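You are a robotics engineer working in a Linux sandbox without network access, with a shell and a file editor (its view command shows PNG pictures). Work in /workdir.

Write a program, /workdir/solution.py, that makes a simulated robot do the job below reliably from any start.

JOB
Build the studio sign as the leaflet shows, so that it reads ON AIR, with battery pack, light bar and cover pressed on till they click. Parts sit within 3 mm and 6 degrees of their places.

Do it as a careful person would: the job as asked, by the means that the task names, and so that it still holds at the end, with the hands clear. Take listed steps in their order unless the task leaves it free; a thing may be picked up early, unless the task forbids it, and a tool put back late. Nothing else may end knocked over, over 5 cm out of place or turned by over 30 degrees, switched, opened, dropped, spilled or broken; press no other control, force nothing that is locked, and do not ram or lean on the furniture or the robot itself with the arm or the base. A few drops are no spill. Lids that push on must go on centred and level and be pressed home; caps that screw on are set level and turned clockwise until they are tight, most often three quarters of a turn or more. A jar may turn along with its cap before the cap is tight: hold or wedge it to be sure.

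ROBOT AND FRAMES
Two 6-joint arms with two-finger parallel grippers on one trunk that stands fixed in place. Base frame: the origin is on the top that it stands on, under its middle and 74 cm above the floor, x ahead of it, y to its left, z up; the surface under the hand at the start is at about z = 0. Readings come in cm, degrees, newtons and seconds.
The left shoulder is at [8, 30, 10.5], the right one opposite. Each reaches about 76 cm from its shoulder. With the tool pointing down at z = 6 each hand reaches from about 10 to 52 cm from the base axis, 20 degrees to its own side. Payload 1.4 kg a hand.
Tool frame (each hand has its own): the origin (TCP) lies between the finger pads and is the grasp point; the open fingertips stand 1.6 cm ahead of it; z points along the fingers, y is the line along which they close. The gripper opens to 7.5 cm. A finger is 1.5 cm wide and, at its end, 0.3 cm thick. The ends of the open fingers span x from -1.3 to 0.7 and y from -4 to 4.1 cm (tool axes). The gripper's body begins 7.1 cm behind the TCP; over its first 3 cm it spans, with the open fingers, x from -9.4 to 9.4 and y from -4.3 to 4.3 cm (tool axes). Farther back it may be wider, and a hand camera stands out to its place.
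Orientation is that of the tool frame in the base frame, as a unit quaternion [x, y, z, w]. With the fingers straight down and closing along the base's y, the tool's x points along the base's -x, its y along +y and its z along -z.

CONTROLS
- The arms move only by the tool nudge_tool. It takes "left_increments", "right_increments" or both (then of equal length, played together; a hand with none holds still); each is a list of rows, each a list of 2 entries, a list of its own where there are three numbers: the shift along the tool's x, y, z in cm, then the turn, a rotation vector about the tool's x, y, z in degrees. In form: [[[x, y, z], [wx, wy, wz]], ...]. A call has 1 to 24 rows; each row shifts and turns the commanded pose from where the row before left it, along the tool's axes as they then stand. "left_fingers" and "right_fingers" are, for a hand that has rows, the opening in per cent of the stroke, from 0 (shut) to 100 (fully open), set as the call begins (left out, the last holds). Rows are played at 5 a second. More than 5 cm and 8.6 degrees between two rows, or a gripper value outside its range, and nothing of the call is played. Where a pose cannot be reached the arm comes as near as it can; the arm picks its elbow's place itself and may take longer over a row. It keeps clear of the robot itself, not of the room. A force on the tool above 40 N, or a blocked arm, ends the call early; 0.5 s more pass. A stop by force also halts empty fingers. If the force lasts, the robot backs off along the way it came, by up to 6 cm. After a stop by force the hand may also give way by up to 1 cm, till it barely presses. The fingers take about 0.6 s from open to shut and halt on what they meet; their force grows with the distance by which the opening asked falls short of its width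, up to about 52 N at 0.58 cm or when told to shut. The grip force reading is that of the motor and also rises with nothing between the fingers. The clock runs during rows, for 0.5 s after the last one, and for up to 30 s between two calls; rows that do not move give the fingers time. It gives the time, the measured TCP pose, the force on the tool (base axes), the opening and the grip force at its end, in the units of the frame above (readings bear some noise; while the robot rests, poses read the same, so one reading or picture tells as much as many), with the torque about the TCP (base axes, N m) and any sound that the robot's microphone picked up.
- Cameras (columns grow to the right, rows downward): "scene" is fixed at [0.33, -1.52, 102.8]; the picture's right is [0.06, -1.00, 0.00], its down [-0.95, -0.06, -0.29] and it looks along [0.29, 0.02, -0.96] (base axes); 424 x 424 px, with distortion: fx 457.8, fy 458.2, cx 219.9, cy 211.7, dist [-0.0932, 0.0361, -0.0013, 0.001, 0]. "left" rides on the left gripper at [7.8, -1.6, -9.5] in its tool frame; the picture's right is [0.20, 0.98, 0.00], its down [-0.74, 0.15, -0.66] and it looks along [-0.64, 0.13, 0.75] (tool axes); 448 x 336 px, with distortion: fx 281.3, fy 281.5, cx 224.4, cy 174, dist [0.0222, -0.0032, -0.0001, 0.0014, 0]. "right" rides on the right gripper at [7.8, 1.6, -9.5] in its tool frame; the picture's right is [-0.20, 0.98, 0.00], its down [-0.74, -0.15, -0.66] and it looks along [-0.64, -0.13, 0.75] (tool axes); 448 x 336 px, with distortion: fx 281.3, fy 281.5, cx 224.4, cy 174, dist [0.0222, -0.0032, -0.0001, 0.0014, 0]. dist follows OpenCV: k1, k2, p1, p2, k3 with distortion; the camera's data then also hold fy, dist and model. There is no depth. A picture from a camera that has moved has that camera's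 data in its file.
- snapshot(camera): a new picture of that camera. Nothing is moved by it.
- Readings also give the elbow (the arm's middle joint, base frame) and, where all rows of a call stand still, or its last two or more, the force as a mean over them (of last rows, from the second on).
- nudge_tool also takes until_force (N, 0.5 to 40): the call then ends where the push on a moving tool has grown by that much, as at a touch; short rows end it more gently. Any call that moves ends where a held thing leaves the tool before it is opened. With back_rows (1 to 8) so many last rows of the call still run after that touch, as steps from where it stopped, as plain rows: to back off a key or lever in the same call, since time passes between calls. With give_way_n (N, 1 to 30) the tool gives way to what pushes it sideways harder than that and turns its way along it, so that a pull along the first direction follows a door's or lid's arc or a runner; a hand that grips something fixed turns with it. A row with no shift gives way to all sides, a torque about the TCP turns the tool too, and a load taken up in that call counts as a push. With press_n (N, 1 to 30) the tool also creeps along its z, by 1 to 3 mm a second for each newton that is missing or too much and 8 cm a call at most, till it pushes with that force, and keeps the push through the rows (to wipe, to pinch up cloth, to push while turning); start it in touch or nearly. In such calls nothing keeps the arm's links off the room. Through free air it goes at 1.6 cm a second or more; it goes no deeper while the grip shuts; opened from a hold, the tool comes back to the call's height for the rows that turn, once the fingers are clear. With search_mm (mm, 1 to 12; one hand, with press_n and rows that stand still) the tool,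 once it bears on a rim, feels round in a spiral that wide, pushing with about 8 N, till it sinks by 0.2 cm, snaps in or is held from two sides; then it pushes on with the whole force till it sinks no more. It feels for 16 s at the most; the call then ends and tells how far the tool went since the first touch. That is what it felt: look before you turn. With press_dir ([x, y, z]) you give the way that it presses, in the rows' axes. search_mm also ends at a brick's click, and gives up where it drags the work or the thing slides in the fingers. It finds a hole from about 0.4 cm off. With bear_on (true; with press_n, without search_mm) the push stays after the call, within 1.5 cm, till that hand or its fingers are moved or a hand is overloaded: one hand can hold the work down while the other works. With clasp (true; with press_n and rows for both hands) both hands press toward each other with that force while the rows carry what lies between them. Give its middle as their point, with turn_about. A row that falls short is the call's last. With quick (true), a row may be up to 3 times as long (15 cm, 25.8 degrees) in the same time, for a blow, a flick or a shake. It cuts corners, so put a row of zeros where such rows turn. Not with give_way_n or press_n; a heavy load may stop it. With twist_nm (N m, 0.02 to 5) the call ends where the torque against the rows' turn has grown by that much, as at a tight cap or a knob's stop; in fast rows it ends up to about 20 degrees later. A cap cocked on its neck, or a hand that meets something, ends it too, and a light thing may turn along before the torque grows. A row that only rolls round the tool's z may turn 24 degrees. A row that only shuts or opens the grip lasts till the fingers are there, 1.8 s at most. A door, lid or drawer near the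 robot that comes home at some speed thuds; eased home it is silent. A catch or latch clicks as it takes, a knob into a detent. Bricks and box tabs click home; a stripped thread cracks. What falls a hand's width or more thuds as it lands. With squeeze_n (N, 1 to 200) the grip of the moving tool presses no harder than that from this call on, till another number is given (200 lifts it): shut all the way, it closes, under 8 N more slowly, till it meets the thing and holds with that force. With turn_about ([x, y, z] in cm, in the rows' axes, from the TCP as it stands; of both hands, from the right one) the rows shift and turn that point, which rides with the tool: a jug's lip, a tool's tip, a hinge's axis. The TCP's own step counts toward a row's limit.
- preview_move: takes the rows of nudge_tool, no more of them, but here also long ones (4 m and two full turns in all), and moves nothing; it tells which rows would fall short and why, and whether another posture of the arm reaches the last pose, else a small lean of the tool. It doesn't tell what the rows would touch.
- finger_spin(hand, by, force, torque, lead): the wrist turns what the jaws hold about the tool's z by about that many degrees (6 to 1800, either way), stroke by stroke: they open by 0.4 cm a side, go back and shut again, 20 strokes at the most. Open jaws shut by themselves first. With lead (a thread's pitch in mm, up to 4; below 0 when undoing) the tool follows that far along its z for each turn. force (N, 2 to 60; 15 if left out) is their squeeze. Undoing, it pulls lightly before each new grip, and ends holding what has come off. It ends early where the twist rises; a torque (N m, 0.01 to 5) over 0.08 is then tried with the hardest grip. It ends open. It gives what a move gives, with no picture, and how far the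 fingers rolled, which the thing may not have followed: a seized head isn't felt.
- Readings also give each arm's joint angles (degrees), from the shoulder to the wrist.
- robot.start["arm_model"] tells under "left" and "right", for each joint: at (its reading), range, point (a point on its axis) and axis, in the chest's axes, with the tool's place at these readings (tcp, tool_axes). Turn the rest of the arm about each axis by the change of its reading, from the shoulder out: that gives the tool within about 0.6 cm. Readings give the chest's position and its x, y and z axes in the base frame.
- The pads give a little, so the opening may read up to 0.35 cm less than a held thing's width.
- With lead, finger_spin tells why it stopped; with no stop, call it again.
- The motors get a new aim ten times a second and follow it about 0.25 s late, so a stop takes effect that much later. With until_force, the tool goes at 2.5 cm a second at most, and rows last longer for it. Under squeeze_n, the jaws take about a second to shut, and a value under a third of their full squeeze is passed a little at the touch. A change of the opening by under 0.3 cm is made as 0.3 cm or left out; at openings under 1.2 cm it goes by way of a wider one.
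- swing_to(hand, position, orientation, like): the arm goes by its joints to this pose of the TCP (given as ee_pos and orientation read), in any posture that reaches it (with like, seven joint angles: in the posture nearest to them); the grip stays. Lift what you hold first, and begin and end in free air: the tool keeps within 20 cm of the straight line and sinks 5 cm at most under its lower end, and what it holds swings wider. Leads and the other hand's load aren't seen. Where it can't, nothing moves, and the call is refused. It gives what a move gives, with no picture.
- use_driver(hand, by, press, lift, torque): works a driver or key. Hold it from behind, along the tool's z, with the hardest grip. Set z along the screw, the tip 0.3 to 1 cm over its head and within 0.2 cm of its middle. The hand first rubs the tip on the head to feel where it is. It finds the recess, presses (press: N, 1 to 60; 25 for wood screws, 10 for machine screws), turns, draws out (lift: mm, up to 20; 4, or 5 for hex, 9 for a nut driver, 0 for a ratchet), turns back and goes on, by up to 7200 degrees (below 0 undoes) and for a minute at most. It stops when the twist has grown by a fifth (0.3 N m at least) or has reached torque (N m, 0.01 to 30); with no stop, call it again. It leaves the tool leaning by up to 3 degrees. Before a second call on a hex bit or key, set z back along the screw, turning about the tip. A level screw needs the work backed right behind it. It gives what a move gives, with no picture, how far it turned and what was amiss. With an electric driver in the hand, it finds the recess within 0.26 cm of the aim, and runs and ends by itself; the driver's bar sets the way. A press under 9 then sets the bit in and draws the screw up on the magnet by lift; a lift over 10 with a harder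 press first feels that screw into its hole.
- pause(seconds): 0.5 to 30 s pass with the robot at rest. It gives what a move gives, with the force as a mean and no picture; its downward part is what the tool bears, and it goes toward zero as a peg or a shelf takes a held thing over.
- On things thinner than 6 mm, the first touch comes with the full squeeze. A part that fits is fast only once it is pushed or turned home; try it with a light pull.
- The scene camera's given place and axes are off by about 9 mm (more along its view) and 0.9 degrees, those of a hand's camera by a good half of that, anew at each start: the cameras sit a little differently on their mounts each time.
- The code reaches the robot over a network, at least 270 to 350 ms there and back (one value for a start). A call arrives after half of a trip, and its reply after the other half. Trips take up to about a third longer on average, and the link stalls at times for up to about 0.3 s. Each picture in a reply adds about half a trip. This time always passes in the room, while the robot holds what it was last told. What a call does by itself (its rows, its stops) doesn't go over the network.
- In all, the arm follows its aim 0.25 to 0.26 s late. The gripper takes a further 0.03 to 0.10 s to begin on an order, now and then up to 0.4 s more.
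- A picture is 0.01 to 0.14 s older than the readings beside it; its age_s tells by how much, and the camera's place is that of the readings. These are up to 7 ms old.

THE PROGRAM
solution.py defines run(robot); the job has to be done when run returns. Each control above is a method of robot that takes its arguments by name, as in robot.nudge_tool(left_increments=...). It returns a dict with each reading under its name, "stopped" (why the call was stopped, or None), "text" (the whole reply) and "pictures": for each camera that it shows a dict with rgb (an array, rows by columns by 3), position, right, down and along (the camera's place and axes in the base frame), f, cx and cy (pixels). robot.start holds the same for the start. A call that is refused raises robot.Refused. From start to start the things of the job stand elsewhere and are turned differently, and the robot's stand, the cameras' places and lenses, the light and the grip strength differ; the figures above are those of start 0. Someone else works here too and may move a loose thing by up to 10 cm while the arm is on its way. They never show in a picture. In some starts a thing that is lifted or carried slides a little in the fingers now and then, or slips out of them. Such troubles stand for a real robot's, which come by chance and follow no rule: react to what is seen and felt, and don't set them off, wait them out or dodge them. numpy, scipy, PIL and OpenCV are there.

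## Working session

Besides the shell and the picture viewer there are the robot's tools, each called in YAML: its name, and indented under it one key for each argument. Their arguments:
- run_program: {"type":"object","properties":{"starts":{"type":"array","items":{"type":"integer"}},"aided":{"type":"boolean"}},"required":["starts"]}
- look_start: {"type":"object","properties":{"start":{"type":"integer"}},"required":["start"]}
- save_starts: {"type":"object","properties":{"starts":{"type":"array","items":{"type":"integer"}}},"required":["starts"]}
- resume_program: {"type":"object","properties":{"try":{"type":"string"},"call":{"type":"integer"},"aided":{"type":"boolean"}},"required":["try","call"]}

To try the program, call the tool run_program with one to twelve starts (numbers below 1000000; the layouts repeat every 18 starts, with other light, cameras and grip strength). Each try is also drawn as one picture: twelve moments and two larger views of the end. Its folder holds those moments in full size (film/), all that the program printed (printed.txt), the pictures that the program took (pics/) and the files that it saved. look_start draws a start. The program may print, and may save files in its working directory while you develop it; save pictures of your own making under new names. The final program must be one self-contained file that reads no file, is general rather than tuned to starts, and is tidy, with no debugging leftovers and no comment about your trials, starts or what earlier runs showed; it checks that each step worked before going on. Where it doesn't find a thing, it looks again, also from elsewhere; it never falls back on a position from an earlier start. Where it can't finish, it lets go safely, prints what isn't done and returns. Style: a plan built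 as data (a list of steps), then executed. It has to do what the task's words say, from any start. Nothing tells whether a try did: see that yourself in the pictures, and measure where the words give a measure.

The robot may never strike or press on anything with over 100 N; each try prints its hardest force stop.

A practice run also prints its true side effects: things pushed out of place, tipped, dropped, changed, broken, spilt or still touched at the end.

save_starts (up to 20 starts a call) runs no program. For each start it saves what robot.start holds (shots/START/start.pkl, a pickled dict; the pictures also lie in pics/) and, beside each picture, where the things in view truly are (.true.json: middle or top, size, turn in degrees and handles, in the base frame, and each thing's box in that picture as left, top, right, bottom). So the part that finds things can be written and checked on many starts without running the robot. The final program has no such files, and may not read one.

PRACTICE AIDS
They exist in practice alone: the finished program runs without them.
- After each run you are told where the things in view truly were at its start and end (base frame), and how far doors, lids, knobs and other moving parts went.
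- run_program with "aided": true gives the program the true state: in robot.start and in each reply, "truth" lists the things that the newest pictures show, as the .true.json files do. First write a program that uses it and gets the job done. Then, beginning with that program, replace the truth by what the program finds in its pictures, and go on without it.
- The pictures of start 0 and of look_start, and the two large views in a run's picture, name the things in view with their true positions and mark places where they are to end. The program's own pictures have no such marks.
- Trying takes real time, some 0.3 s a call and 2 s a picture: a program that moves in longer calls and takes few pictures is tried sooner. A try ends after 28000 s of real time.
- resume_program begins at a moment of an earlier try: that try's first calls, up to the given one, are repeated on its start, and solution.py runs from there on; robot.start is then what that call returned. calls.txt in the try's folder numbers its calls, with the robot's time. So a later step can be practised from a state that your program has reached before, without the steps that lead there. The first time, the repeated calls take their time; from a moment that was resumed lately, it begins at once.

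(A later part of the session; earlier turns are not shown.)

run_program:
  starts: [300,302,310,311,312,313,314,315,316,317,318,319]
  aided: true

```text
start 300: the program ran to its end; ended at 1049 s after 458 calls; force stops 0; side effects: none; picture: runs/042_start300/film.png
truly, at the start (base frame, cm): o-shaped letter middle [24.5, 23.0, 3.5], turned 42.0 degrees; n-shaped letter middle [53.4, 33.4, 0.6], turned -76.0 degrees; a-shaped letter middle [44.3, 39.5, 3.5], turned 162.0 degrees; i-shaped letter middle [39.7, 28.5, 3.5], turned -40.0 degrees; r-shaped letter middle [13.7, 45.8, 2.9], turned 130.0 degrees; red panel middle [35.5, -12.3, 4.9], turned 0.0 degrees; light bar middle [44.8, 1.1, 1.3], turned 98.0 degrees; battery pack middle [36.9, -16.8, 2.0], turned -138.0 degrees; sign cover middle [35.5, -23.5, 1.9], turned 0.0 degrees; purple t-shirt middle [36.2, -41.2, 4.3], its own corners (two of the hem, then the upper outer ends) [[35.5, -31.8, 0.3], [38.1, -42.2, 0.2], [23.2, -33.2, 1.2], [42.2, -34.3, 0.1]], the middle of its top edge [33.1, -52.2, 0.5], 12% lying open; field recorder middle [48.0, 48.5, 3.1], turned -90.0 degrees; blue work board middle [35.5, 6.0, 1.3], turned -90.0 degrees; sign plinth middle [29.1, 6.0, 6.1], turned -90.0 degrees; studio sign leaflet middle [61.0, 6.0, 13.3], turned -90.0 degrees; blue lead middle [33.4, 59.5, 0.3]; headphone amp middle [48.0, 61.5, 3.7], turned -90.0 degrees
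truly, at the end (base frame, cm): o-shaped letter middle [25.4, 14.7, 5.1], turned -90.0 degrees; n-shaped letter middle [25.4, 10.9, 5.1], turned -90.0 degrees; a-shaped letter middle [25.4, 5.0, 5.1], turned 90.0 degrees; i-shaped letter middle [25.4, 1.1, 5.1], turned -89.0 degrees; r-shaped letter middle [25.4, -2.7, 5.1], turned -90.0 degrees; red panel middle [27.2, 6.1, 6.5], turned 90.0 degrees; battery pack middle [32.1, 6.0, 3.6], turned 90.0 degrees; sign cover middle [27.2, 6.0, 11.3], turned 90.0 degrees; purple lead middle [25.5, 59.5, 0.3]; purple t-shirt middle [36.2, -41.2, 4.3], its own corners (two of the hem, then the upper outer ends) [[35.5, -31.8, 0.3], [38.1, -42.2, 0.2], [23.2, -33.2, 1.2], [42.2, -34.3, 0.1]], the middle of its top edge [33.1, -52.2, 0.5], 12% lying open; blue lead middle [33.4, 59.5, 0.3]; purple plug middle [27.6, 73.4, 0.6], turned 0.0 degrees; blue plug middle [31.4, 74.5, 0.7], turned 0.0 degrees; blue plug middle [35.6, 74.5, 0.7], turned 0.0 degrees; field recorder middle [48.0, 48.5, 3.1], turned -90.0 degrees; headphone amp middle [48.0, 61.5, 3.7], turned -90.0 degrees
The sign is built.

start 302: the program ran to its end; ended at 996 s after 451 calls; force stops 0; side effects: none; picture: runs/042_start302/film.png
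truly, at the start (base frame, cm): o-shaped letter middle [13.3, -6.1, 0.9], turned -42.0 degrees; n-shaped letter middle [48.6, 19.8, 0.6], turned -113.0 degrees; a-shaped letter middle [44.5, 15.2, 3.5], turned -167.0 degrees; i-shaped letter middle [32.0, 29.7, 0.6], turned 23.0 degrees; r-shaped letter middle [25.3, 22.8, 3.5], turned -153.0 degrees; red panel middle [30.5, -27.3, 4.9], turned 0.0 degrees; light bar middle [38.8, 2.8, 1.3], turned 109.0 degrees; battery pack middle [42.0, -11.5, 2.0], turned 146.0 degrees; sign cover middle [30.5, -38.5, 1.9], turned 0.0 degrees; field recorder middle [43.0, 33.5, 3.1], turned -90.0 degrees; headphone amp middle [43.0, 46.5, 3.7], turned -90.0 degrees; blue lead middle [28.4, 44.5, 0.3]; blue work board middle [30.5, -9.0, 1.3], turned -90.0 degrees; studio sign leaflet middle [56.0, -9.0, 13.3], turned -90.0 degrees; purple lead middle [20.5, 44.5, 0.3]; sign plinth middle [24.1, -9.0, 6.1], turned -90.0 degrees
truly, at the end (base frame, cm): o-shaped letter middle [20.4, -0.3, 5.1], turned -90.0 degrees; n-shaped letter middle [20.4, -4.1, 5.1], turned -91.0 degrees; a-shaped letter middle [20.4, -10.1, 5.1], turned 90.0 degrees; i-shaped letter middle [20.5, -13.9, 5.1], turned 90.0 degrees; r-shaped letter middle [20.4, -17.7, 5.1], turned -90.0 degrees; red panel middle [22.2, -9.1, 6.5], turned 90.0 degrees; battery pack middle [27.1, -9.0, 3.6], turned 90.0 degrees; sign cover middle [22.2, -9.0, 11.3], turned 90.0 degrees; purple lead middle [20.5, 44.5, 0.3]; purple plug middle [22.6, 58.4, 0.6], turned 0.0 degrees; blue plug middle [26.4, 59.5, 0.7], turned 0.0 degrees; blue lead middle [28.4, 44.5, 0.3]; purple t-shirt middle [31.3, -56.2, 4.4], its own corners (two of the hem, then the upper outer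 ends) [[30.5, -46.8, 0.3], [33.1, -57.2, 0.2], [18.4, -48.1, 1.2], [37.2, -49.3, 0.1]], the middle of its top edge [28.1, -67.2, 0.5], 12% lying open; blue plug middle [30.6, 59.5, 0.7], turned 0.0 degrees; red plug middle [26.4, 72.5, 0.7], turned 180.0 degrees; red plug middle [30.6, 72.5, 0.7], turned -180.0 degrees
The sign is built.

start 310: the program ran to its end; ended at 1164 s after 557 calls; force stops 0; side effects: none; picture: runs/042_start310/film.png
truly, at the start (base frame, cm): o-shaped letter middle [17.5, -6.5, 0.6], turned 136.0 degrees; n-shaped letter middle [49.5, 19.6, 3.5], turned -39.0 degrees; a-shaped letter middle [40.1, 9.8, 3.5], turned 175.0 degrees; i-shaped letter middle [44.8, 8.4, 3.5], turned -85.0 degrees; r-shaped letter middle [21.2, 10.7, 3.5], turned 46.0 degrees; red panel middle [35.5, -32.3, 4.9], turned 0.0 degrees; light bar middle [42.3, -20.3, 1.3], turned 108.0 degrees; battery pack middle [43.1, -7.5, 2.0], turned 10.0 degrees; sign cover middle [35.5, -43.5, 1.9], turned 0.0 degrees; field recorder middle [48.0, 28.5, 3.1], turned -90.0 degrees; blue lead middle [33.4, 39.5, 0.3]; headphone amp middle [48.0, 41.5, 3.7], turned -90.0 degrees; blue work board middle [35.5, -14.0, 1.3], turned -90.0 degrees; purple lead middle [25.5, 39.5, 0.3]; sign plinth middle [29.1, -14.0, 6.1], turned -90.0 degrees; studio sign leaflet middle [61.2, -14.1, 13.3], turned -90.0 degrees
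truly, at the end (base frame, cm): o-shaped letter middle [25.4, -5.3, 5.1], turned -91.0 degrees; n-shaped letter middle [25.5, -9.1, 5.1], turned -90.0 degrees; a-shaped letter middle [25.5, -15.1, 5.1], turned 91.0 degrees; i-shaped letter middle [25.5, -18.9, 5.1], turned -90.0 degrees; r-shaped letter middle [25.5, -22.7, 5.1], turned -90.0 degrees; red panel middle [27.2, -14.1, 6.5], turned 90.0 degrees; light bar middle [28.8, -14.0, 3.3], turned 90.0 degrees; battery pack middle [32.1, -14.0, 3.6], turned -89.0 degrees; sign cover middle [27.2, -14.0, 11.3], turned 90.0 degrees; purple plug middle [23.4, 53.4, 0.6], turned 0.0 degrees; purple plug middle [27.6, 53.4, 0.6], turned 0.0 degrees; purple lead middle [25.5, 39.5, 0.3]; blue plug middle [31.4, 54.5, 0.7], turned 0.0 degrees; blue plug middle [35.6, 54.5, 0.7], turned 0.0 degrees; blue lead middle [33.4, 39.5, 0.3]; purple t-shirt middle [36.3, -61.2, 4.4], its own corners (two of the hem, then the upper outer ends) [[35.5, -51.8, 0.3], [38.1, -62.2, 0.2], [23.4, -53.1, 1.2], [42.2, -54.3, 0.1]], the middle of its top edge [33.1, -72.2, 0.5], 12% lying open
fit light bar: the light bar did not go into its place
fit light bar: the light bar is not in its place
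The sign is built.

start 311: the program ran to its end; ended at 885 s after 392 calls; force stops 0; side effects: none; picture: runs/042_start311/film.png
truly, at the start (base frame, cm): o-shaped letter middle [14.3, 15.2, 2.9], turned -79.0 degrees; n-shaped letter middle [35.5, 18.0, 3.5], turned -90.0 degrees; a-shaped letter middle [48.0, 28.9, 3.5], turned -61.0 degrees; i-shaped letter middle [39.2, 18.2, 3.5], turned 77.0 degrees; r-shaped letter middle [30.9, 26.3, 3.5], turned 77.0 degrees; red panel middle [35.5, -22.3, 4.9], turned 0.0 degrees; light bar middle [39.5, 0.0, 1.7], turned -90.0 degrees; battery pack middle [46.3, 5.8, 2.0], turned 175.0 degrees; sign cover middle [35.5, -33.5, 1.9], turned 0.0 degrees; field recorder middle [48.0, 38.5, 3.1], turned -90.0 degrees; purple t-shirt middle [36.3, -51.2, 4.4], its own corners (two of the hem, then the upper outer ends) [[35.5, -41.8, 0.3], [38.1, -52.2, 0.2], [23.4, -43.1, 1.2], [42.2, -44.3, 0.1]], the middle of its top edge [33.1, -62.2, 0.5], 12% lying open; blue lead middle [33.4, 49.5, 0.3]; headphone amp middle [48.0, 51.5, 3.7], turned -90.0 degrees; purple lead middle [25.5, 49.5, 0.3]; blue work board middle [35.5, -4.0, 1.3], turned -90.0 degrees; sign plinth middle [29.1, -4.0, 6.1], turned -90.0 degrees
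truly, at the end (base frame, cm): o-shaped letter middle [25.4, 4.7, 5.1], turned -90.0 degrees; n-shaped letter middle [25.4, 0.9, 5.1], turned -90.0 degrees; a-shaped letter middle [25.4, -5.1, 5.1], turned -90.0 degrees; i-shaped letter middle [25.4, -8.9, 5.1], turned 90.0 degrees; r-shaped letter middle [25.4, -12.7, 5.1], turned -90.0 degrees; red panel middle [27.2, -4.0, 6.5], turned 90.0 degrees; battery pack middle [32.1, -4.0, 3.6], turned -90.0 degrees; sign cover middle [27.2, -4.0, 11.3], turned 90.0 degrees; purple lead middle [25.5, 49.5, 0.3]; purple t-shirt middle [36.3, -51.2, 4.4], its own corners (two of the hem, then the upper outer ends) [[35.5, -41.8, 0.3], [38.1, -52.2, 0.2], [23.4, -43.1, 1.2], [42.2, -44.3, 0.1]], the middle of its top edge [33.1, -62.2, 0.5], 12% lying open; blue lead middle [33.4, 49.5, 0.3]; headphone amp middle [48.0, 51.5, 3.7], turned -90.0 degrees
The sign is built.

start 312: the program ran to its end; ended at 1166 s after 489 calls; force stops 0; side effects: none; picture: runs/042_start312/film.png
truly, at the start (base frame, cm): o-shaped letter middle [32.4, -6.3, 3.5], turned 153.0 degrees; n-shaped letter middle [41.0, 4.5, 3.5], turned -99.0 degrees; a-shaped letter middle [48.2, 3.0, 3.5], turned 33.0 degrees; i-shaped letter middle [35.5, 7.0, 3.5], turned -90.0 degrees; r-shaped letter middle [12.3, 5.6, 2.9], turned 94.0 degrees; red panel middle [35.5, -42.3, 4.9], turned 0.0 degrees; light bar middle [45.1, -16.9, 1.3], turned 110.0 degrees; battery pack middle [42.7, -36.9, 2.0], turned 78.0 degrees; sign cover middle [35.5, -53.5, 1.9], turned 0.0 degrees; headphone amp middle [48.0, 31.5, 3.7], turned -90.0 degrees; blue lead middle [33.4, 29.5, 0.3]; blue work board middle [35.5, -24.0, 1.3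], turned -90.0 degrees; sign plinth middle [29.1, -24.0, 6.1], turned -90.0 degrees; field recorder middle [48.0, 18.5, 3.1], turned -90.0 degrees; purple lead middle [25.5, 29.5, 0.3]; blue plug middle [35.6, 44.5, 0.7], turned 0.0 degrees
truly, at the end (base frame, cm): o-shaped letter middle [25.4, -15.3, 5.1], turned -90.0 degrees; n-shaped letter middle [25.4, -19.1, 5.1], turned -89.0 degrees; a-shaped letter middle [25.4, -25.0, 5.1], turned 90.0 degrees; i-shaped letter middle [25.4, -28.9, 5.1], turned -91.0 degrees; r-shaped letter middle [25.5, -32.7, 5.1], turned -90.0 degrees; red panel middle [20.2, -5.8, 1.1], turned 67.0 degrees; light bar middle [28.8, -24.0, 3.3], turned -90.0 degrees; battery pack middle [32.1, -24.0, 3.6], turned -90.0 degrees; sign cover middle [35.5, -53.5, 1.9], turned 0.0 degrees; purple plug middle [23.4, 43.4, 0.6], turned 0.0 degrees; purple plug middle [27.6, 43.4, 0.6], turned 0.0 degrees; red plug middle [31.4, 57.5, 0.7], turned 180.0 degrees; blue plug middle [31.4, 44.5, 0.7], turned 0.0 degrees; red plug middle [35.6, 57.5, 0.7], turned -180.0 degrees; blue plug middle [35.6, 44.5, 0.7], turned 0.0 degrees; purple lead middle [25.5, 29.5, 0.3]
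fit red panel: the red panel did not go into its place
fit red panel: the red panel is not as it was
fit red panel: no way to take the red panel to its place
fit red panel: no way to take the red panel to its place
fit red panel: no way to take the red panel to its place
fit red panel: no way to take the red panel to its place
fit red panel: no way to take the red panel to its place
fit red panel: no way to take the red panel to its place
fit red panel: no way to take the red panel to its place
fit red panel: no way to take the red panel to its place
fit red panel: no way to take the red panel to its place
fit red panel: no way to take the red panel to its place
Not done, these are not in place: red panel, cover

start 313: the program ran to its end; ended at 881 s after 402 calls; force stops 0; side effects: none; picture: runs/042_start313/film.png
truly, at the start (base frame, cm): o-shaped letter middle [18.0, -3.5, 2.9], turned -59.0 degrees; n-shaped letter middle [35.5, 13.0, 3.5], turned -90.0 degrees; a-shaped letter middle [53.2, 21.0, 0.6], turned -137.0 degrees; i-shaped letter middle [39.1, 21.2, 3.5], turned 7.0 degrees; r-shaped letter middle [17.6, 14.2, 2.9], turned -144.0 degrees; red panel middle [35.5, -27.3, 4.9], turned 0.0 degrees; light bar middle [43.1, -3.9, 1.3], turned -102.0 degrees; battery pack middle [45.5, -17.8, 2.0], turned 166.0 degrees; sign cover middle [35.5, -38.5, 1.9], turned 0.0 degrees; field recorder middle [48.0, 33.5, 3.1], turned -90.0 degrees; blue lead middle [33.4, 44.5, 0.3]; headphone amp middle [48.0, 46.5, 3.7], turned -90.0 degrees; purple lead middle [25.5, 44.5, 0.3]; blue work board middle [35.5, -9.0, 1.3], turned -90.0 degrees; sign plinth middle [29.1, -9.0, 6.1], turned -90.0 degrees; purple t-shirt middle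 [36.3, -56.2, 4.4], its own corners (two of the hem, then the upper outer ends) [[35.5, -46.8, 0.3], [38.1, -57.2, 0.2], [23.4, -48.1, 1.2], [42.2, -49.3, 0.1]], the middle of its top edge [33.1, -67.2, 0.5], 12% lying open
truly, at the end (base frame, cm): o-shaped letter middle [25.4, -0.3, 5.1], turned -90.0 degrees; n-shaped letter middle [25.4, -4.1, 5.1], turned -90.0 degrees; a-shaped letter middle [25.4, -10.1, 5.1], turned 90.0 degrees; i-shaped letter middle [25.4, -13.9, 5.1], turned -90.0 degrees; r-shaped letter middle [25.4, -17.7, 5.1], turned -90.0 degrees; red panel middle [27.2, -9.1, 6.5], turned 90.0 degrees; battery pack middle [32.1, -9.0, 3.7], turned -90.0 degrees; sign cover middle [27.2, -9.0, 11.3], turned 90.0 degrees; purple plug middle [23.4, 58.4, 0.6], turned 0.0 degrees; purple lead middle [25.5, 44.5, 0.3]; purple plug middle [27.6, 58.4, 0.6], turned 0.0 degrees; blue plug middle [31.4, 59.5, 0.7], turned 0.0 degrees; purple t-shirt middle [36.3, -56.2, 4.4], its own corners (two of the hem, then the upper outer ends) [[35.5, -46.8, 0.3], [38.1, -57.2, 0.2], [23.4, -48.1, 1.2], [42.2, -49.3, 0.1]], the middle of its top edge [33.1, -67.2, 0.5], 12% lying open; blue lead middle [33.4, 44.5, 0.3]; blue plug middle [35.6, 59.5, 0.7], turned 0.0 degrees; headphone amp middle [48.0, 46.5, 3.7], turned -90.0 degrees
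fit light bar: the light bar is not as it was
fit cover: the cover is not as it was
The sign is built.

start 314: the program ran to its end; ended at 36 s after 24 calls; force stops 0; side effects: none; picture: runs/042_start314/film.png
truly, at the start (base frame, cm): n-shaped letter middle [40.6, -0.8, 3.5], turned 158.0 degrees; a-shaped letter middle [43.4, 7.2, 3.5], turned 135.0 degrees; i-shaped letter middle [49.6, 7.9, 3.5], turned 78.0 degrees; r-shaped letter middle [8.0, 5.3, 2.9], turned -160.0 degrees; red panel middle [35.5, -42.3, 4.9], turned 0.0 degrees; light bar middle [44.4, -17.8, 1.3], turned 100.0 degrees; battery pack middle [46.6, -31.4, 2.0], turned -8.0 degrees; sign cover middle [35.5, -53.5, 1.9], turned 0.0 degrees; headphone amp middle [48.0, 31.5, 3.7], turned -90.0 degrees; blue lead middle [33.4, 29.5, 0.3]; blue work board middle [35.5, -24.0, 1.3], turned -90.0 degrees; sign plinth middle [29.1, -24.0, 6.1], turned -90.0 degrees; field recorder middle [48.0, 18.5, 3.1], turned -90.0 degrees; purple lead middle [25.5, 29.5, 0.3]; blue plug middle [35.6, 44.5, 0.7], turned 0.0 degrees; studio sign leaflet middle [61.0, -24.0, 13.3], turned -90.0 degrees
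truly, at the end (base frame, cm): n-shaped letter middle [40.6, -0.8, 3.5], turned 158.0 degrees; a-shaped letter middle [43.4, 7.2, 3.5], turned 135.0 degrees; i-shaped letter middle [49.6, 7.9, 3.5], turned 78.0 degrees; r-shaped letter middle [8.0, 5.3, 2.9], turned -160.0 degrees; red panel middle [35.5, -42.3, 4.9], turned 0.0 degrees; light bar middle [44.4, -17.8, 1.3], turned 100.0 degrees; sign cover middle [35.5, -53.5, 1.9], turned 0.0 degrees; yellow lead middle [25.5, 72.6, 0.3]; yellow plug middle [23.4, 58.3, 0.6], turned 180.0 degrees; yellow plug middle [27.6, 58.3, 0.6], turned -180.0 degrees; red lead middle [33.5, 72.5, 0.3]; red plug middle [31.4, 57.5, 0.7], turned 180.0 degrees; purple t-shirt middle [36.3, -71.2, 4.4], its own corners (two of the hem, then the upper outer ends) [[35.5, -61.8, 0.3], [38.1, -72.2, 0.2], [23.4, -63.1, 1.2], [42.2, -64.3, 0.1]], the middle of its top edge [33.1, -82.2, 0.5], 12% lying open; red plug middle [35.6, 57.5, 0.7], turned -180.0 degrees; mic preamp middle [48.0, 70.5, 3.7], turned -90.0 degrees
survey work board: the work board is not to be seen
survey work board: the work board is not to be seen
survey work board: the work board is not to be seen
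survey work board: the work board is not to be seen
survey work board: the work board is not to be seen
Not done, these are not in place: battery pack, light bar, letter O, letter N, letter R, letter I, letter A, red panel, cover

start 315: the program ran to its end; ended at 999 s after 435 calls; force stops 0; side effects: none; picture: runs/042_start315/film.png
truly, at the start (base frame, cm): o-shaped letter middle [17.5, 2.9, 2.9], turned 101.0 degrees; n-shaped letter middle [35.5, 18.0, 3.5], turned -90.0 degrees; a-shaped letter middle [55.4, 26.5, 1.1], turned -3.0 degrees; i-shaped letter middle [39.3, 24.8, 3.5], turned -62.0 degrees; r-shaped letter middle [18.5, 16.4, 0.9], turned 147.0 degrees; red panel middle [35.5, -22.3, 4.9], turned 0.0 degrees; light bar middle [42.6, 3.1, 1.3], turned 77.0 degrees; battery pack middle [43.6, -12.7, 2.0], turned -64.0 degrees; sign cover middle [35.5, -33.5, 1.9], turned 0.0 degrees; field recorder middle [48.0, 38.5, 3.1], turned -90.0 degrees; purple t-shirt middle [36.3, -51.2, 4.4], its own corners (two of the hem, then the upper outer ends) [[35.5, -41.8, 0.3], [38.1, -52.2, 0.2], [23.4, -43.1, 1.2], [42.2, -44.3, 0.1]], the middle of its top edge [33.1, -62.2, 0.5], 12% lying open; blue lead middle [33.4, 49.5, 0.3]; headphone amp middle [48.0, 51.5, 3.7], turned -90.0 degrees; purple lead middle [25.5, 49.5, 0.3]; blue work board middle [35.5, -4.0, 1.3], turned -90.0 degrees; sign plinth middle [29.1, -4.0, 6.1], turned -90.0 degrees
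truly, at the end (base frame, cm): o-shaped letter middle [25.4, 4.7, 5.1], turned 90.0 degrees; n-shaped letter middle [25.4, 0.9, 5.1], turned -90.0 degrees; a-shaped letter middle [25.4, -5.1, 5.1], turned -90.0 degrees; i-shaped letter middle [25.4, -8.9, 5.1], turned -90.0 degrees; r-shaped letter middle [25.4, -12.8, 5.1], turned -90.0 degrees; red panel middle [27.2, -4.1, 6.5], turned 90.0 degrees; sign cover middle [27.2, -4.0, 11.3], turned 90.0 degrees; purple lead middle [25.5, 49.5, 0.3]; blue plug middle [31.4, 64.5, 0.7], turned 0.0 degrees; blue lead middle [33.4, 49.5, 0.3]; blue plug middle [35.6, 64.5, 0.7], turned 0.0 degrees; purple t-shirt middle [36.3, -51.2, 4.4], its own corners (two of the hem, then the upper outer ends) [[35.5, -41.8, 0.3], [38.1, -52.2, 0.2], [23.4, -43.1, 1.2], [42.2, -44.3, 0.1]], the middle of its top edge [33.1, -62.2, 0.5], 12% lying open; red plug middle [35.6, 77.5, 0.7], turned -180.0 degrees; headphone amp middle [48.0, 51.5, 3.7], turned -90.0 degrees
fit battery pack: the battery pack is not as it was
The sign is built.

start 316: the program ran to its end; ended at 874 s after 364 calls; force stops 0; side effects: none; picture: runs/042_start316/film.png
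truly, at the start (base frame, cm): o-shaped letter middle [31.3, 8.3, 3.5], turned 38.0 degrees; n-shaped letter middle [43.7, 22.3, 3.5], turned -25.0 degrees; a-shaped letter middle [55.5, 21.5, 0.6], turned 84.0 degrees; i-shaped letter middle [48.7, 24.2, 3.5], turned -68.0 degrees; r-shaped letter middle [18.4, 23.8, 2.9], turned -83.0 degrees; red panel middle [35.5, -27.3, 4.9], turned 0.0 degrees; light bar middle [41.1, -1.0, 1.3], turned 69.0 degrees; battery pack middle [48.7, -16.6, 2.0], turned -1.0 degrees; sign cover middle [35.5, -38.5, 1.9], turned 0.0 degrees; field recorder middle [48.0, 33.5, 3.1], turned -90.0 degrees; blue lead middle [33.4, 44.5, 0.3]; headphone amp middle [48.0, 46.5, 3.7], turned -90.0 degrees; purple lead middle [25.5, 44.5, 0.3]; blue work board middle [35.5, -9.0, 1.3], turned -90.0 degrees; sign plinth middle [29.1, -9.0, 6.1], turned -90.0 degrees; purple t-shirt middle [36.3, -56.2, 4.4], its own corners (two of the hem, then the upper outer ends) [[35.5, -46.8, 0.3], [38.1, -57.2, 0.2], [23.4, -48.1, 1.2], [42.2, -49.3, 0.1]], the middle of its top edge [33.1, -67.2, 0.5], 12% lying open
truly, at the end (base frame, cm): o-shaped letter middle [31.3, 8.3, 3.5], turned 38.0 degrees; n-shaped letter middle [43.7, 22.3, 3.5], turned -26.0 degrees; a-shaped letter middle [55.5, 21.5, 0.6], turned 84.0 degrees; i-shaped letter middle [48.7, 24.2, 3.5], turned -69.0 degrees; r-shaped letter middle [18.4, 23.8, 2.9], turned -83.0 degrees; red panel middle [35.5, -27.3, 4.9], turned 0.0 degrees; light bar middle [10.2, -4.5, 1.1], turned 40.0 degrees; battery pack middle [32.1, -9.0, 3.6], turned 90.0 degrees; sign cover middle [35.5, -38.5, 1.9], turned 0.0 degrees; purple plug middle [23.4, 58.4, 0.6], turned 0.0 degrees; purple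 lead middle [25.5, 44.5, 0.3]; purple plug middle [27.6, 58.4, 0.6], turned 0.0 degrees; blue plug middle [31.4, 59.5, 0.7], turned 0.0 degrees; purple t-shirt middle [36.3, -56.2, 4.4], its own corners (two of the hem, then the upper outer ends) [[35.5, -46.8, 0.3], [38.1, -57.2, 0.2], [23.4, -48.1, 1.2], [42.2, -49.3, 0.1]], the middle of its top edge [33.1, -67.2, 0.5], 12% lying open; blue lead middle [33.4, 44.5, 0.3]; blue plug middle [35.6, 59.5, 0.7], turned 0.0 degrees
fit light bar: the light bar did not go into its place
fit light bar: the light bar did not go into its place
fit light bar: the light bar is not as it was
fit light bar: the light bar is not as it was
fit light bar: the light bar is not as it was
fit light bar: the light bar is not as it was
fit light bar: the light bar is not as it was
fit light bar: the light bar is not as it was
fit light bar: the light bar is not as it was
fit light bar: the light bar is not as it was
fit light bar: the light bar is not as it was
fit light bar: the light bar is not as it was
Not done, these are not in place: light bar, letter O, letter N, letter R, letter I, letter A, red panel, cover

start 317: the program ran to its end; ended at 2450 s after 971 calls; force stops 0; side effects: none; picture: runs/042_start317/film.png
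truly, at the start (base frame, cm): o-shaped letter middle [28.6, -6.1, 3.5], turned -147.0 degrees; n-shaped letter middle [49.8, 9.7, 3.5], turned 9.0 degrees; a-shaped letter middle [39.9, 2.3, 3.5], turned 45.0 degrees; i-shaped letter middle [49.7, 4.3, 3.5], turned -128.0 degrees; r-shaped letter middle [13.1, 5.4, 2.9], turned -36.0 degrees; red panel middle [35.5, -42.3, 4.9], turned 0.0 degrees; light bar middle [40.4, -27.9, 1.3], turned -101.0 degrees; battery pack middle [46.3, -24.7, 2.0], turned -81.0 degrees; sign cover middle [35.5, -53.5, 1.9], turned 0.0 degrees; headphone amp middle [48.0, 31.5, 3.7], turned -90.0 degrees; blue lead middle [33.4, 29.5, 0.3]; blue work board middle [35.5, -24.0, 1.3], turned -90.0 degrees; sign plinth middle [29.1, -24.0, 6.1], turned -90.0 degrees; field recorder middle [48.0, 18.5, 3.1], turned -90.0 degrees; purple lead middle [25.5, 29.5, 0.3]; blue plug middle [35.6, 44.5, 0.7], turned 0.0 degrees
truly, at the end (base frame, cm): o-shaped letter middle [25.4, -15.3, 5.1], turned -90.0 degrees; a-shaped letter middle [39.9, 2.3, 3.5], turned 45.0 degrees; i-shaped letter middle [49.7, 4.3, 3.5], turned -128.0 degrees; r-shaped letter middle [13.1, 5.4, 2.9], turned -36.0 degrees; red panel middle [35.5, -42.3, 4.9], turned 0.0 degrees; light bar middle [28.8, -24.0, 3.3], turned -90.0 degrees; battery pack middle [32.1, -24.0, 3.6], turned -89.0 degrees; sign cover middle [35.5, -53.5, 1.9], turned 0.0 degrees; purple plug middle [23.4, 43.4, 0.6], turned 0.0 degrees; purple plug middle [27.6, 43.4, 0.6], turned 0.0 degrees; blue plug middle [31.4, 44.5, 0.7], turned 0.0 degrees; blue plug middle [35.6, 44.5, 0.7], turned 0.0 degrees; purple lead middle [25.5, 29.5, 0.3]; purple t-shirt middle [36.3, -71.2, 4.4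], its own corners (two of the hem, then the upper outer ends) [[35.5, -61.8, 0.3], [38.1, -72.2, 0.2], [23.4, -63.1, 1.2], [42.2, -64.3, 0.1]], the middle of its top edge [33.1, -82.2, 0.5], 12% lying open; blue lead middle [33.4, 29.5, 0.3]; sign plinth middle [29.2, -24.0, 6.1], turned -90.0 degrees
fit letter N: the letter N slipped out of the left hand
fit letter N: the letter N is nowhere to be seen
fit letter N: the letter N is nowhere to be seen
fit letter N: the letter N is nowhere to be seen
fit letter N: the letter N is nowhere to be seen
fit letter N: the letter N is nowhere to be seen
fit letter N: the letter N is nowhere to be seen
fit letter N: the letter N is nowhere to be seen
fit letter N: the letter N is nowhere to be seen
fit letter N: the letter N is nowhere to be seen
fit letter N: the letter N is nowhere to be seen
fit letter N: the letter N is nowhere to be seen
Not done, these are not in place: letter N, letter R, letter I, letter A, red panel, cover

start 318: the program ran to its end; ended at 1269 s after 567 calls; force stops 0; side effects: none; picture: runs/042_start318/film.png
truly, at the start (base frame, cm): o-shaped letter middle [24.5, 23.0, 3.5], turned 42.0 degrees; n-shaped letter middle [53.4, 33.4, 0.6], turned -76.0 degrees; a-shaped letter middle [44.3, 39.5, 3.5], turned 162.0 degrees; i-shaped letter middle [39.7, 28.5, 3.5], turned -40.0 degrees; r-shaped letter middle [13.7, 45.8, 2.9], turned 130.0 degrees; red panel middle [35.5, -12.3, 4.9], turned 0.0 degrees; light bar middle [44.8, 1.1, 1.3], turned 98.0 degrees; battery pack middle [36.9, -16.8, 2.0], turned -138.0 degrees; sign cover middle [35.5, -23.5, 1.9], turned 0.0 degrees; purple t-shirt middle [36.2, -41.2, 4.3], its own corners (two of the hem, then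 the upper outer ends) [[35.5, -31.8, 0.3], [38.1, -42.2, 0.2], [23.3, -33.2, 1.2], [42.2, -34.3, 0.1]], the middle of its top edge [33.1, -52.2, 0.5], 12% lying open; field recorder middle [48.0, 48.5, 3.1], turned -90.0 degrees; blue work board middle [35.5, 6.0, 1.3], turned -90.0 degrees; sign plinth middle [29.1, 6.0, 6.1], turned -90.0 degrees; studio sign leaflet middle [61.0, 6.0, 13.3], turned -90.0 degrees; blue lead middle [33.4, 59.5, 0.3]; headphone amp middle [48.0, 61.5, 3.7], turned -90.0 degrees
truly, at the end (base frame, cm): o-shaped letter middle [25.4, 14.7, 5.1], turned -90.0 degrees; n-shaped letter middle [25.4, 10.9, 5.1], turned -91.0 degrees; a-shaped letter middle [25.4, 4.9, 5.1], turned 90.0 degrees; i-shaped letter middle [25.4, 1.2, 5.1], turned -90.0 degrees; r-shaped letter middle [25.4, -2.7, 5.1], turned -90.0 degrees; red panel middle [27.2, 6.0, 6.5], turned 90.0 degrees; battery pack middle [32.1, 6.0, 3.6], turned 90.0 degrees; sign cover middle [27.2, 6.0, 11.3], turned 90.0 degrees; purple lead middle [25.5, 59.5, 0.3]; purple t-shirt middle [36.2, -41.2, 4.3], its own corners (two of the hem, then the upper outer ends) [[35.5, -31.8, 0.3], [38.1, -42.2, 0.2], [23.3, -33.2, 1.2], [42.2, -34.3, 0.1]], the middle of its top edge [33.1, -52.2, 0.5], 12% lying open; blue lead middle [33.4, 59.5, 0.3]; purple plug middle [27.6, 73.4, 0.6], turned 0.0 degrees; blue plug middle [31.4, 74.5, 0.7], turned 0.0 degrees; blue plug middle [35.6, 74.5, 0.7], turned 0.0 degrees; field recorder middle [48.0, 48.5, 3.1], turned -90.0 degrees; headphone amp middle [48.0, 61.5, 3.7], turned -90.0 degrees
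fit battery pack: the battery pack slipped out of the right hand
fit letter N: the letter N slipped out of the left hand
fit cover: the cover slipped out of the right hand
The sign is built.

start 319: the program ran to its end; ended at 1075 s after 477 calls; force stops 0; side effects: none; picture: runs/042_start319/film.png
truly, at the start (base frame, cm): o-shaped letter middle [30.6, 18.7, 3.5], turned 38.0 degrees; n-shaped letter middle [48.3, 29.3, 3.5], turned 148.0 degrees; a-shaped letter middle [47.2, 21.7, 3.5], turned 59.0 degrees; i-shaped letter middle [39.2, 30.3, 3.5], turned -55.0 degrees; r-shaped letter middle [26.1, 33.9, 2.9], turned 144.0 degrees; red panel middle [35.5, -22.3, 4.9], turned 0.0 degrees; light bar middle [45.6, -0.5, 1.3], turned -90.0 degrees; battery pack middle [39.5, -6.2, 2.0], turned -73.0 degrees; sign cover middle [35.5, -33.5, 1.9], turned 0.0 degrees; field recorder middle [48.0, 38.5, 3.1], turned -90.0 degrees; purple t-shirt middle [36.3, -51.2, 4.4], its own corners (two of the hem, then the upper outer ends) [[35.5, -41.8, 0.3], [38.1, -52.2, 0.2], [23.4, -43.1, 1.2], [42.2, -44.3, 0.1]], the middle of its top edge [33.1, -62.2, 0.5], 12% lying open; blue lead middle [33.4, 49.5, 0.3]; headphone amp middle [48.0, 51.5, 3.7], turned -90.0 degrees; purple lead middle [25.5, 49.5, 0.3]; blue work board middle [35.5, -4.0, 1.3], turned -90.0 degrees; sign plinth middle [29.1, -4.0, 6.1], turned -90.0 degrees
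truly, at the end (base frame, cm): o-shaped letter middle [25.4, 4.7, 5.1], turned -90.0 degrees; n-shaped letter middle [25.4, 0.9, 5.1], turned -90.0 degrees; a-shaped letter middle [25.4, -5.2, 5.1], turned -90.0 degrees; i-shaped letter middle [25.4, -8.9, 5.1], turned -89.0 degrees; r-shaped letter middle [25.4, -12.7, 5.1], turned -90.0 degrees; red panel middle [27.2, -4.1, 6.5], turned 90.0 degrees; battery pack middle [32.1, -4.0, 3.6], turned -90.0 degrees; sign cover middle [27.2, -4.0, 11.3], turned 90.0 degrees; purple lead middle [25.5, 49.5, 0.3]; purple plug middle [27.6, 63.4, 0.6], turned 0.0 degrees; purple t-shirt middle [36.3, -51.2, 4.4], its own corners (two of the hem, then the upper outer ends) [[35.5, -41.8, 0.3], [38.1, -52.2, 0.2], [23.4, -43.1, 1.2], [42.2, -44.3, 0.1]], the middle of its top edge [33.1, -62.2, 0.5], 12% lying open; blue plug middle [31.4, 64.5, 0.7], turned 0.0 degrees; blue lead middle [33.4, 49.5, 0.3]; blue plug middle [35.6, 64.5, 0.7], turned 0.0 degrees; yellow plug middle [27.6, 78.3, 0.6], turned -180.0 degrees; red plug middle [31.4, 77.5, 0.7], turned 180.0 degrees
fit light bar: something is in the way of the right hand
fit light bar: the light bar sits too deep in the left hand
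fit light bar: the light bar sits too deep in the left hand
The sign is built.
```

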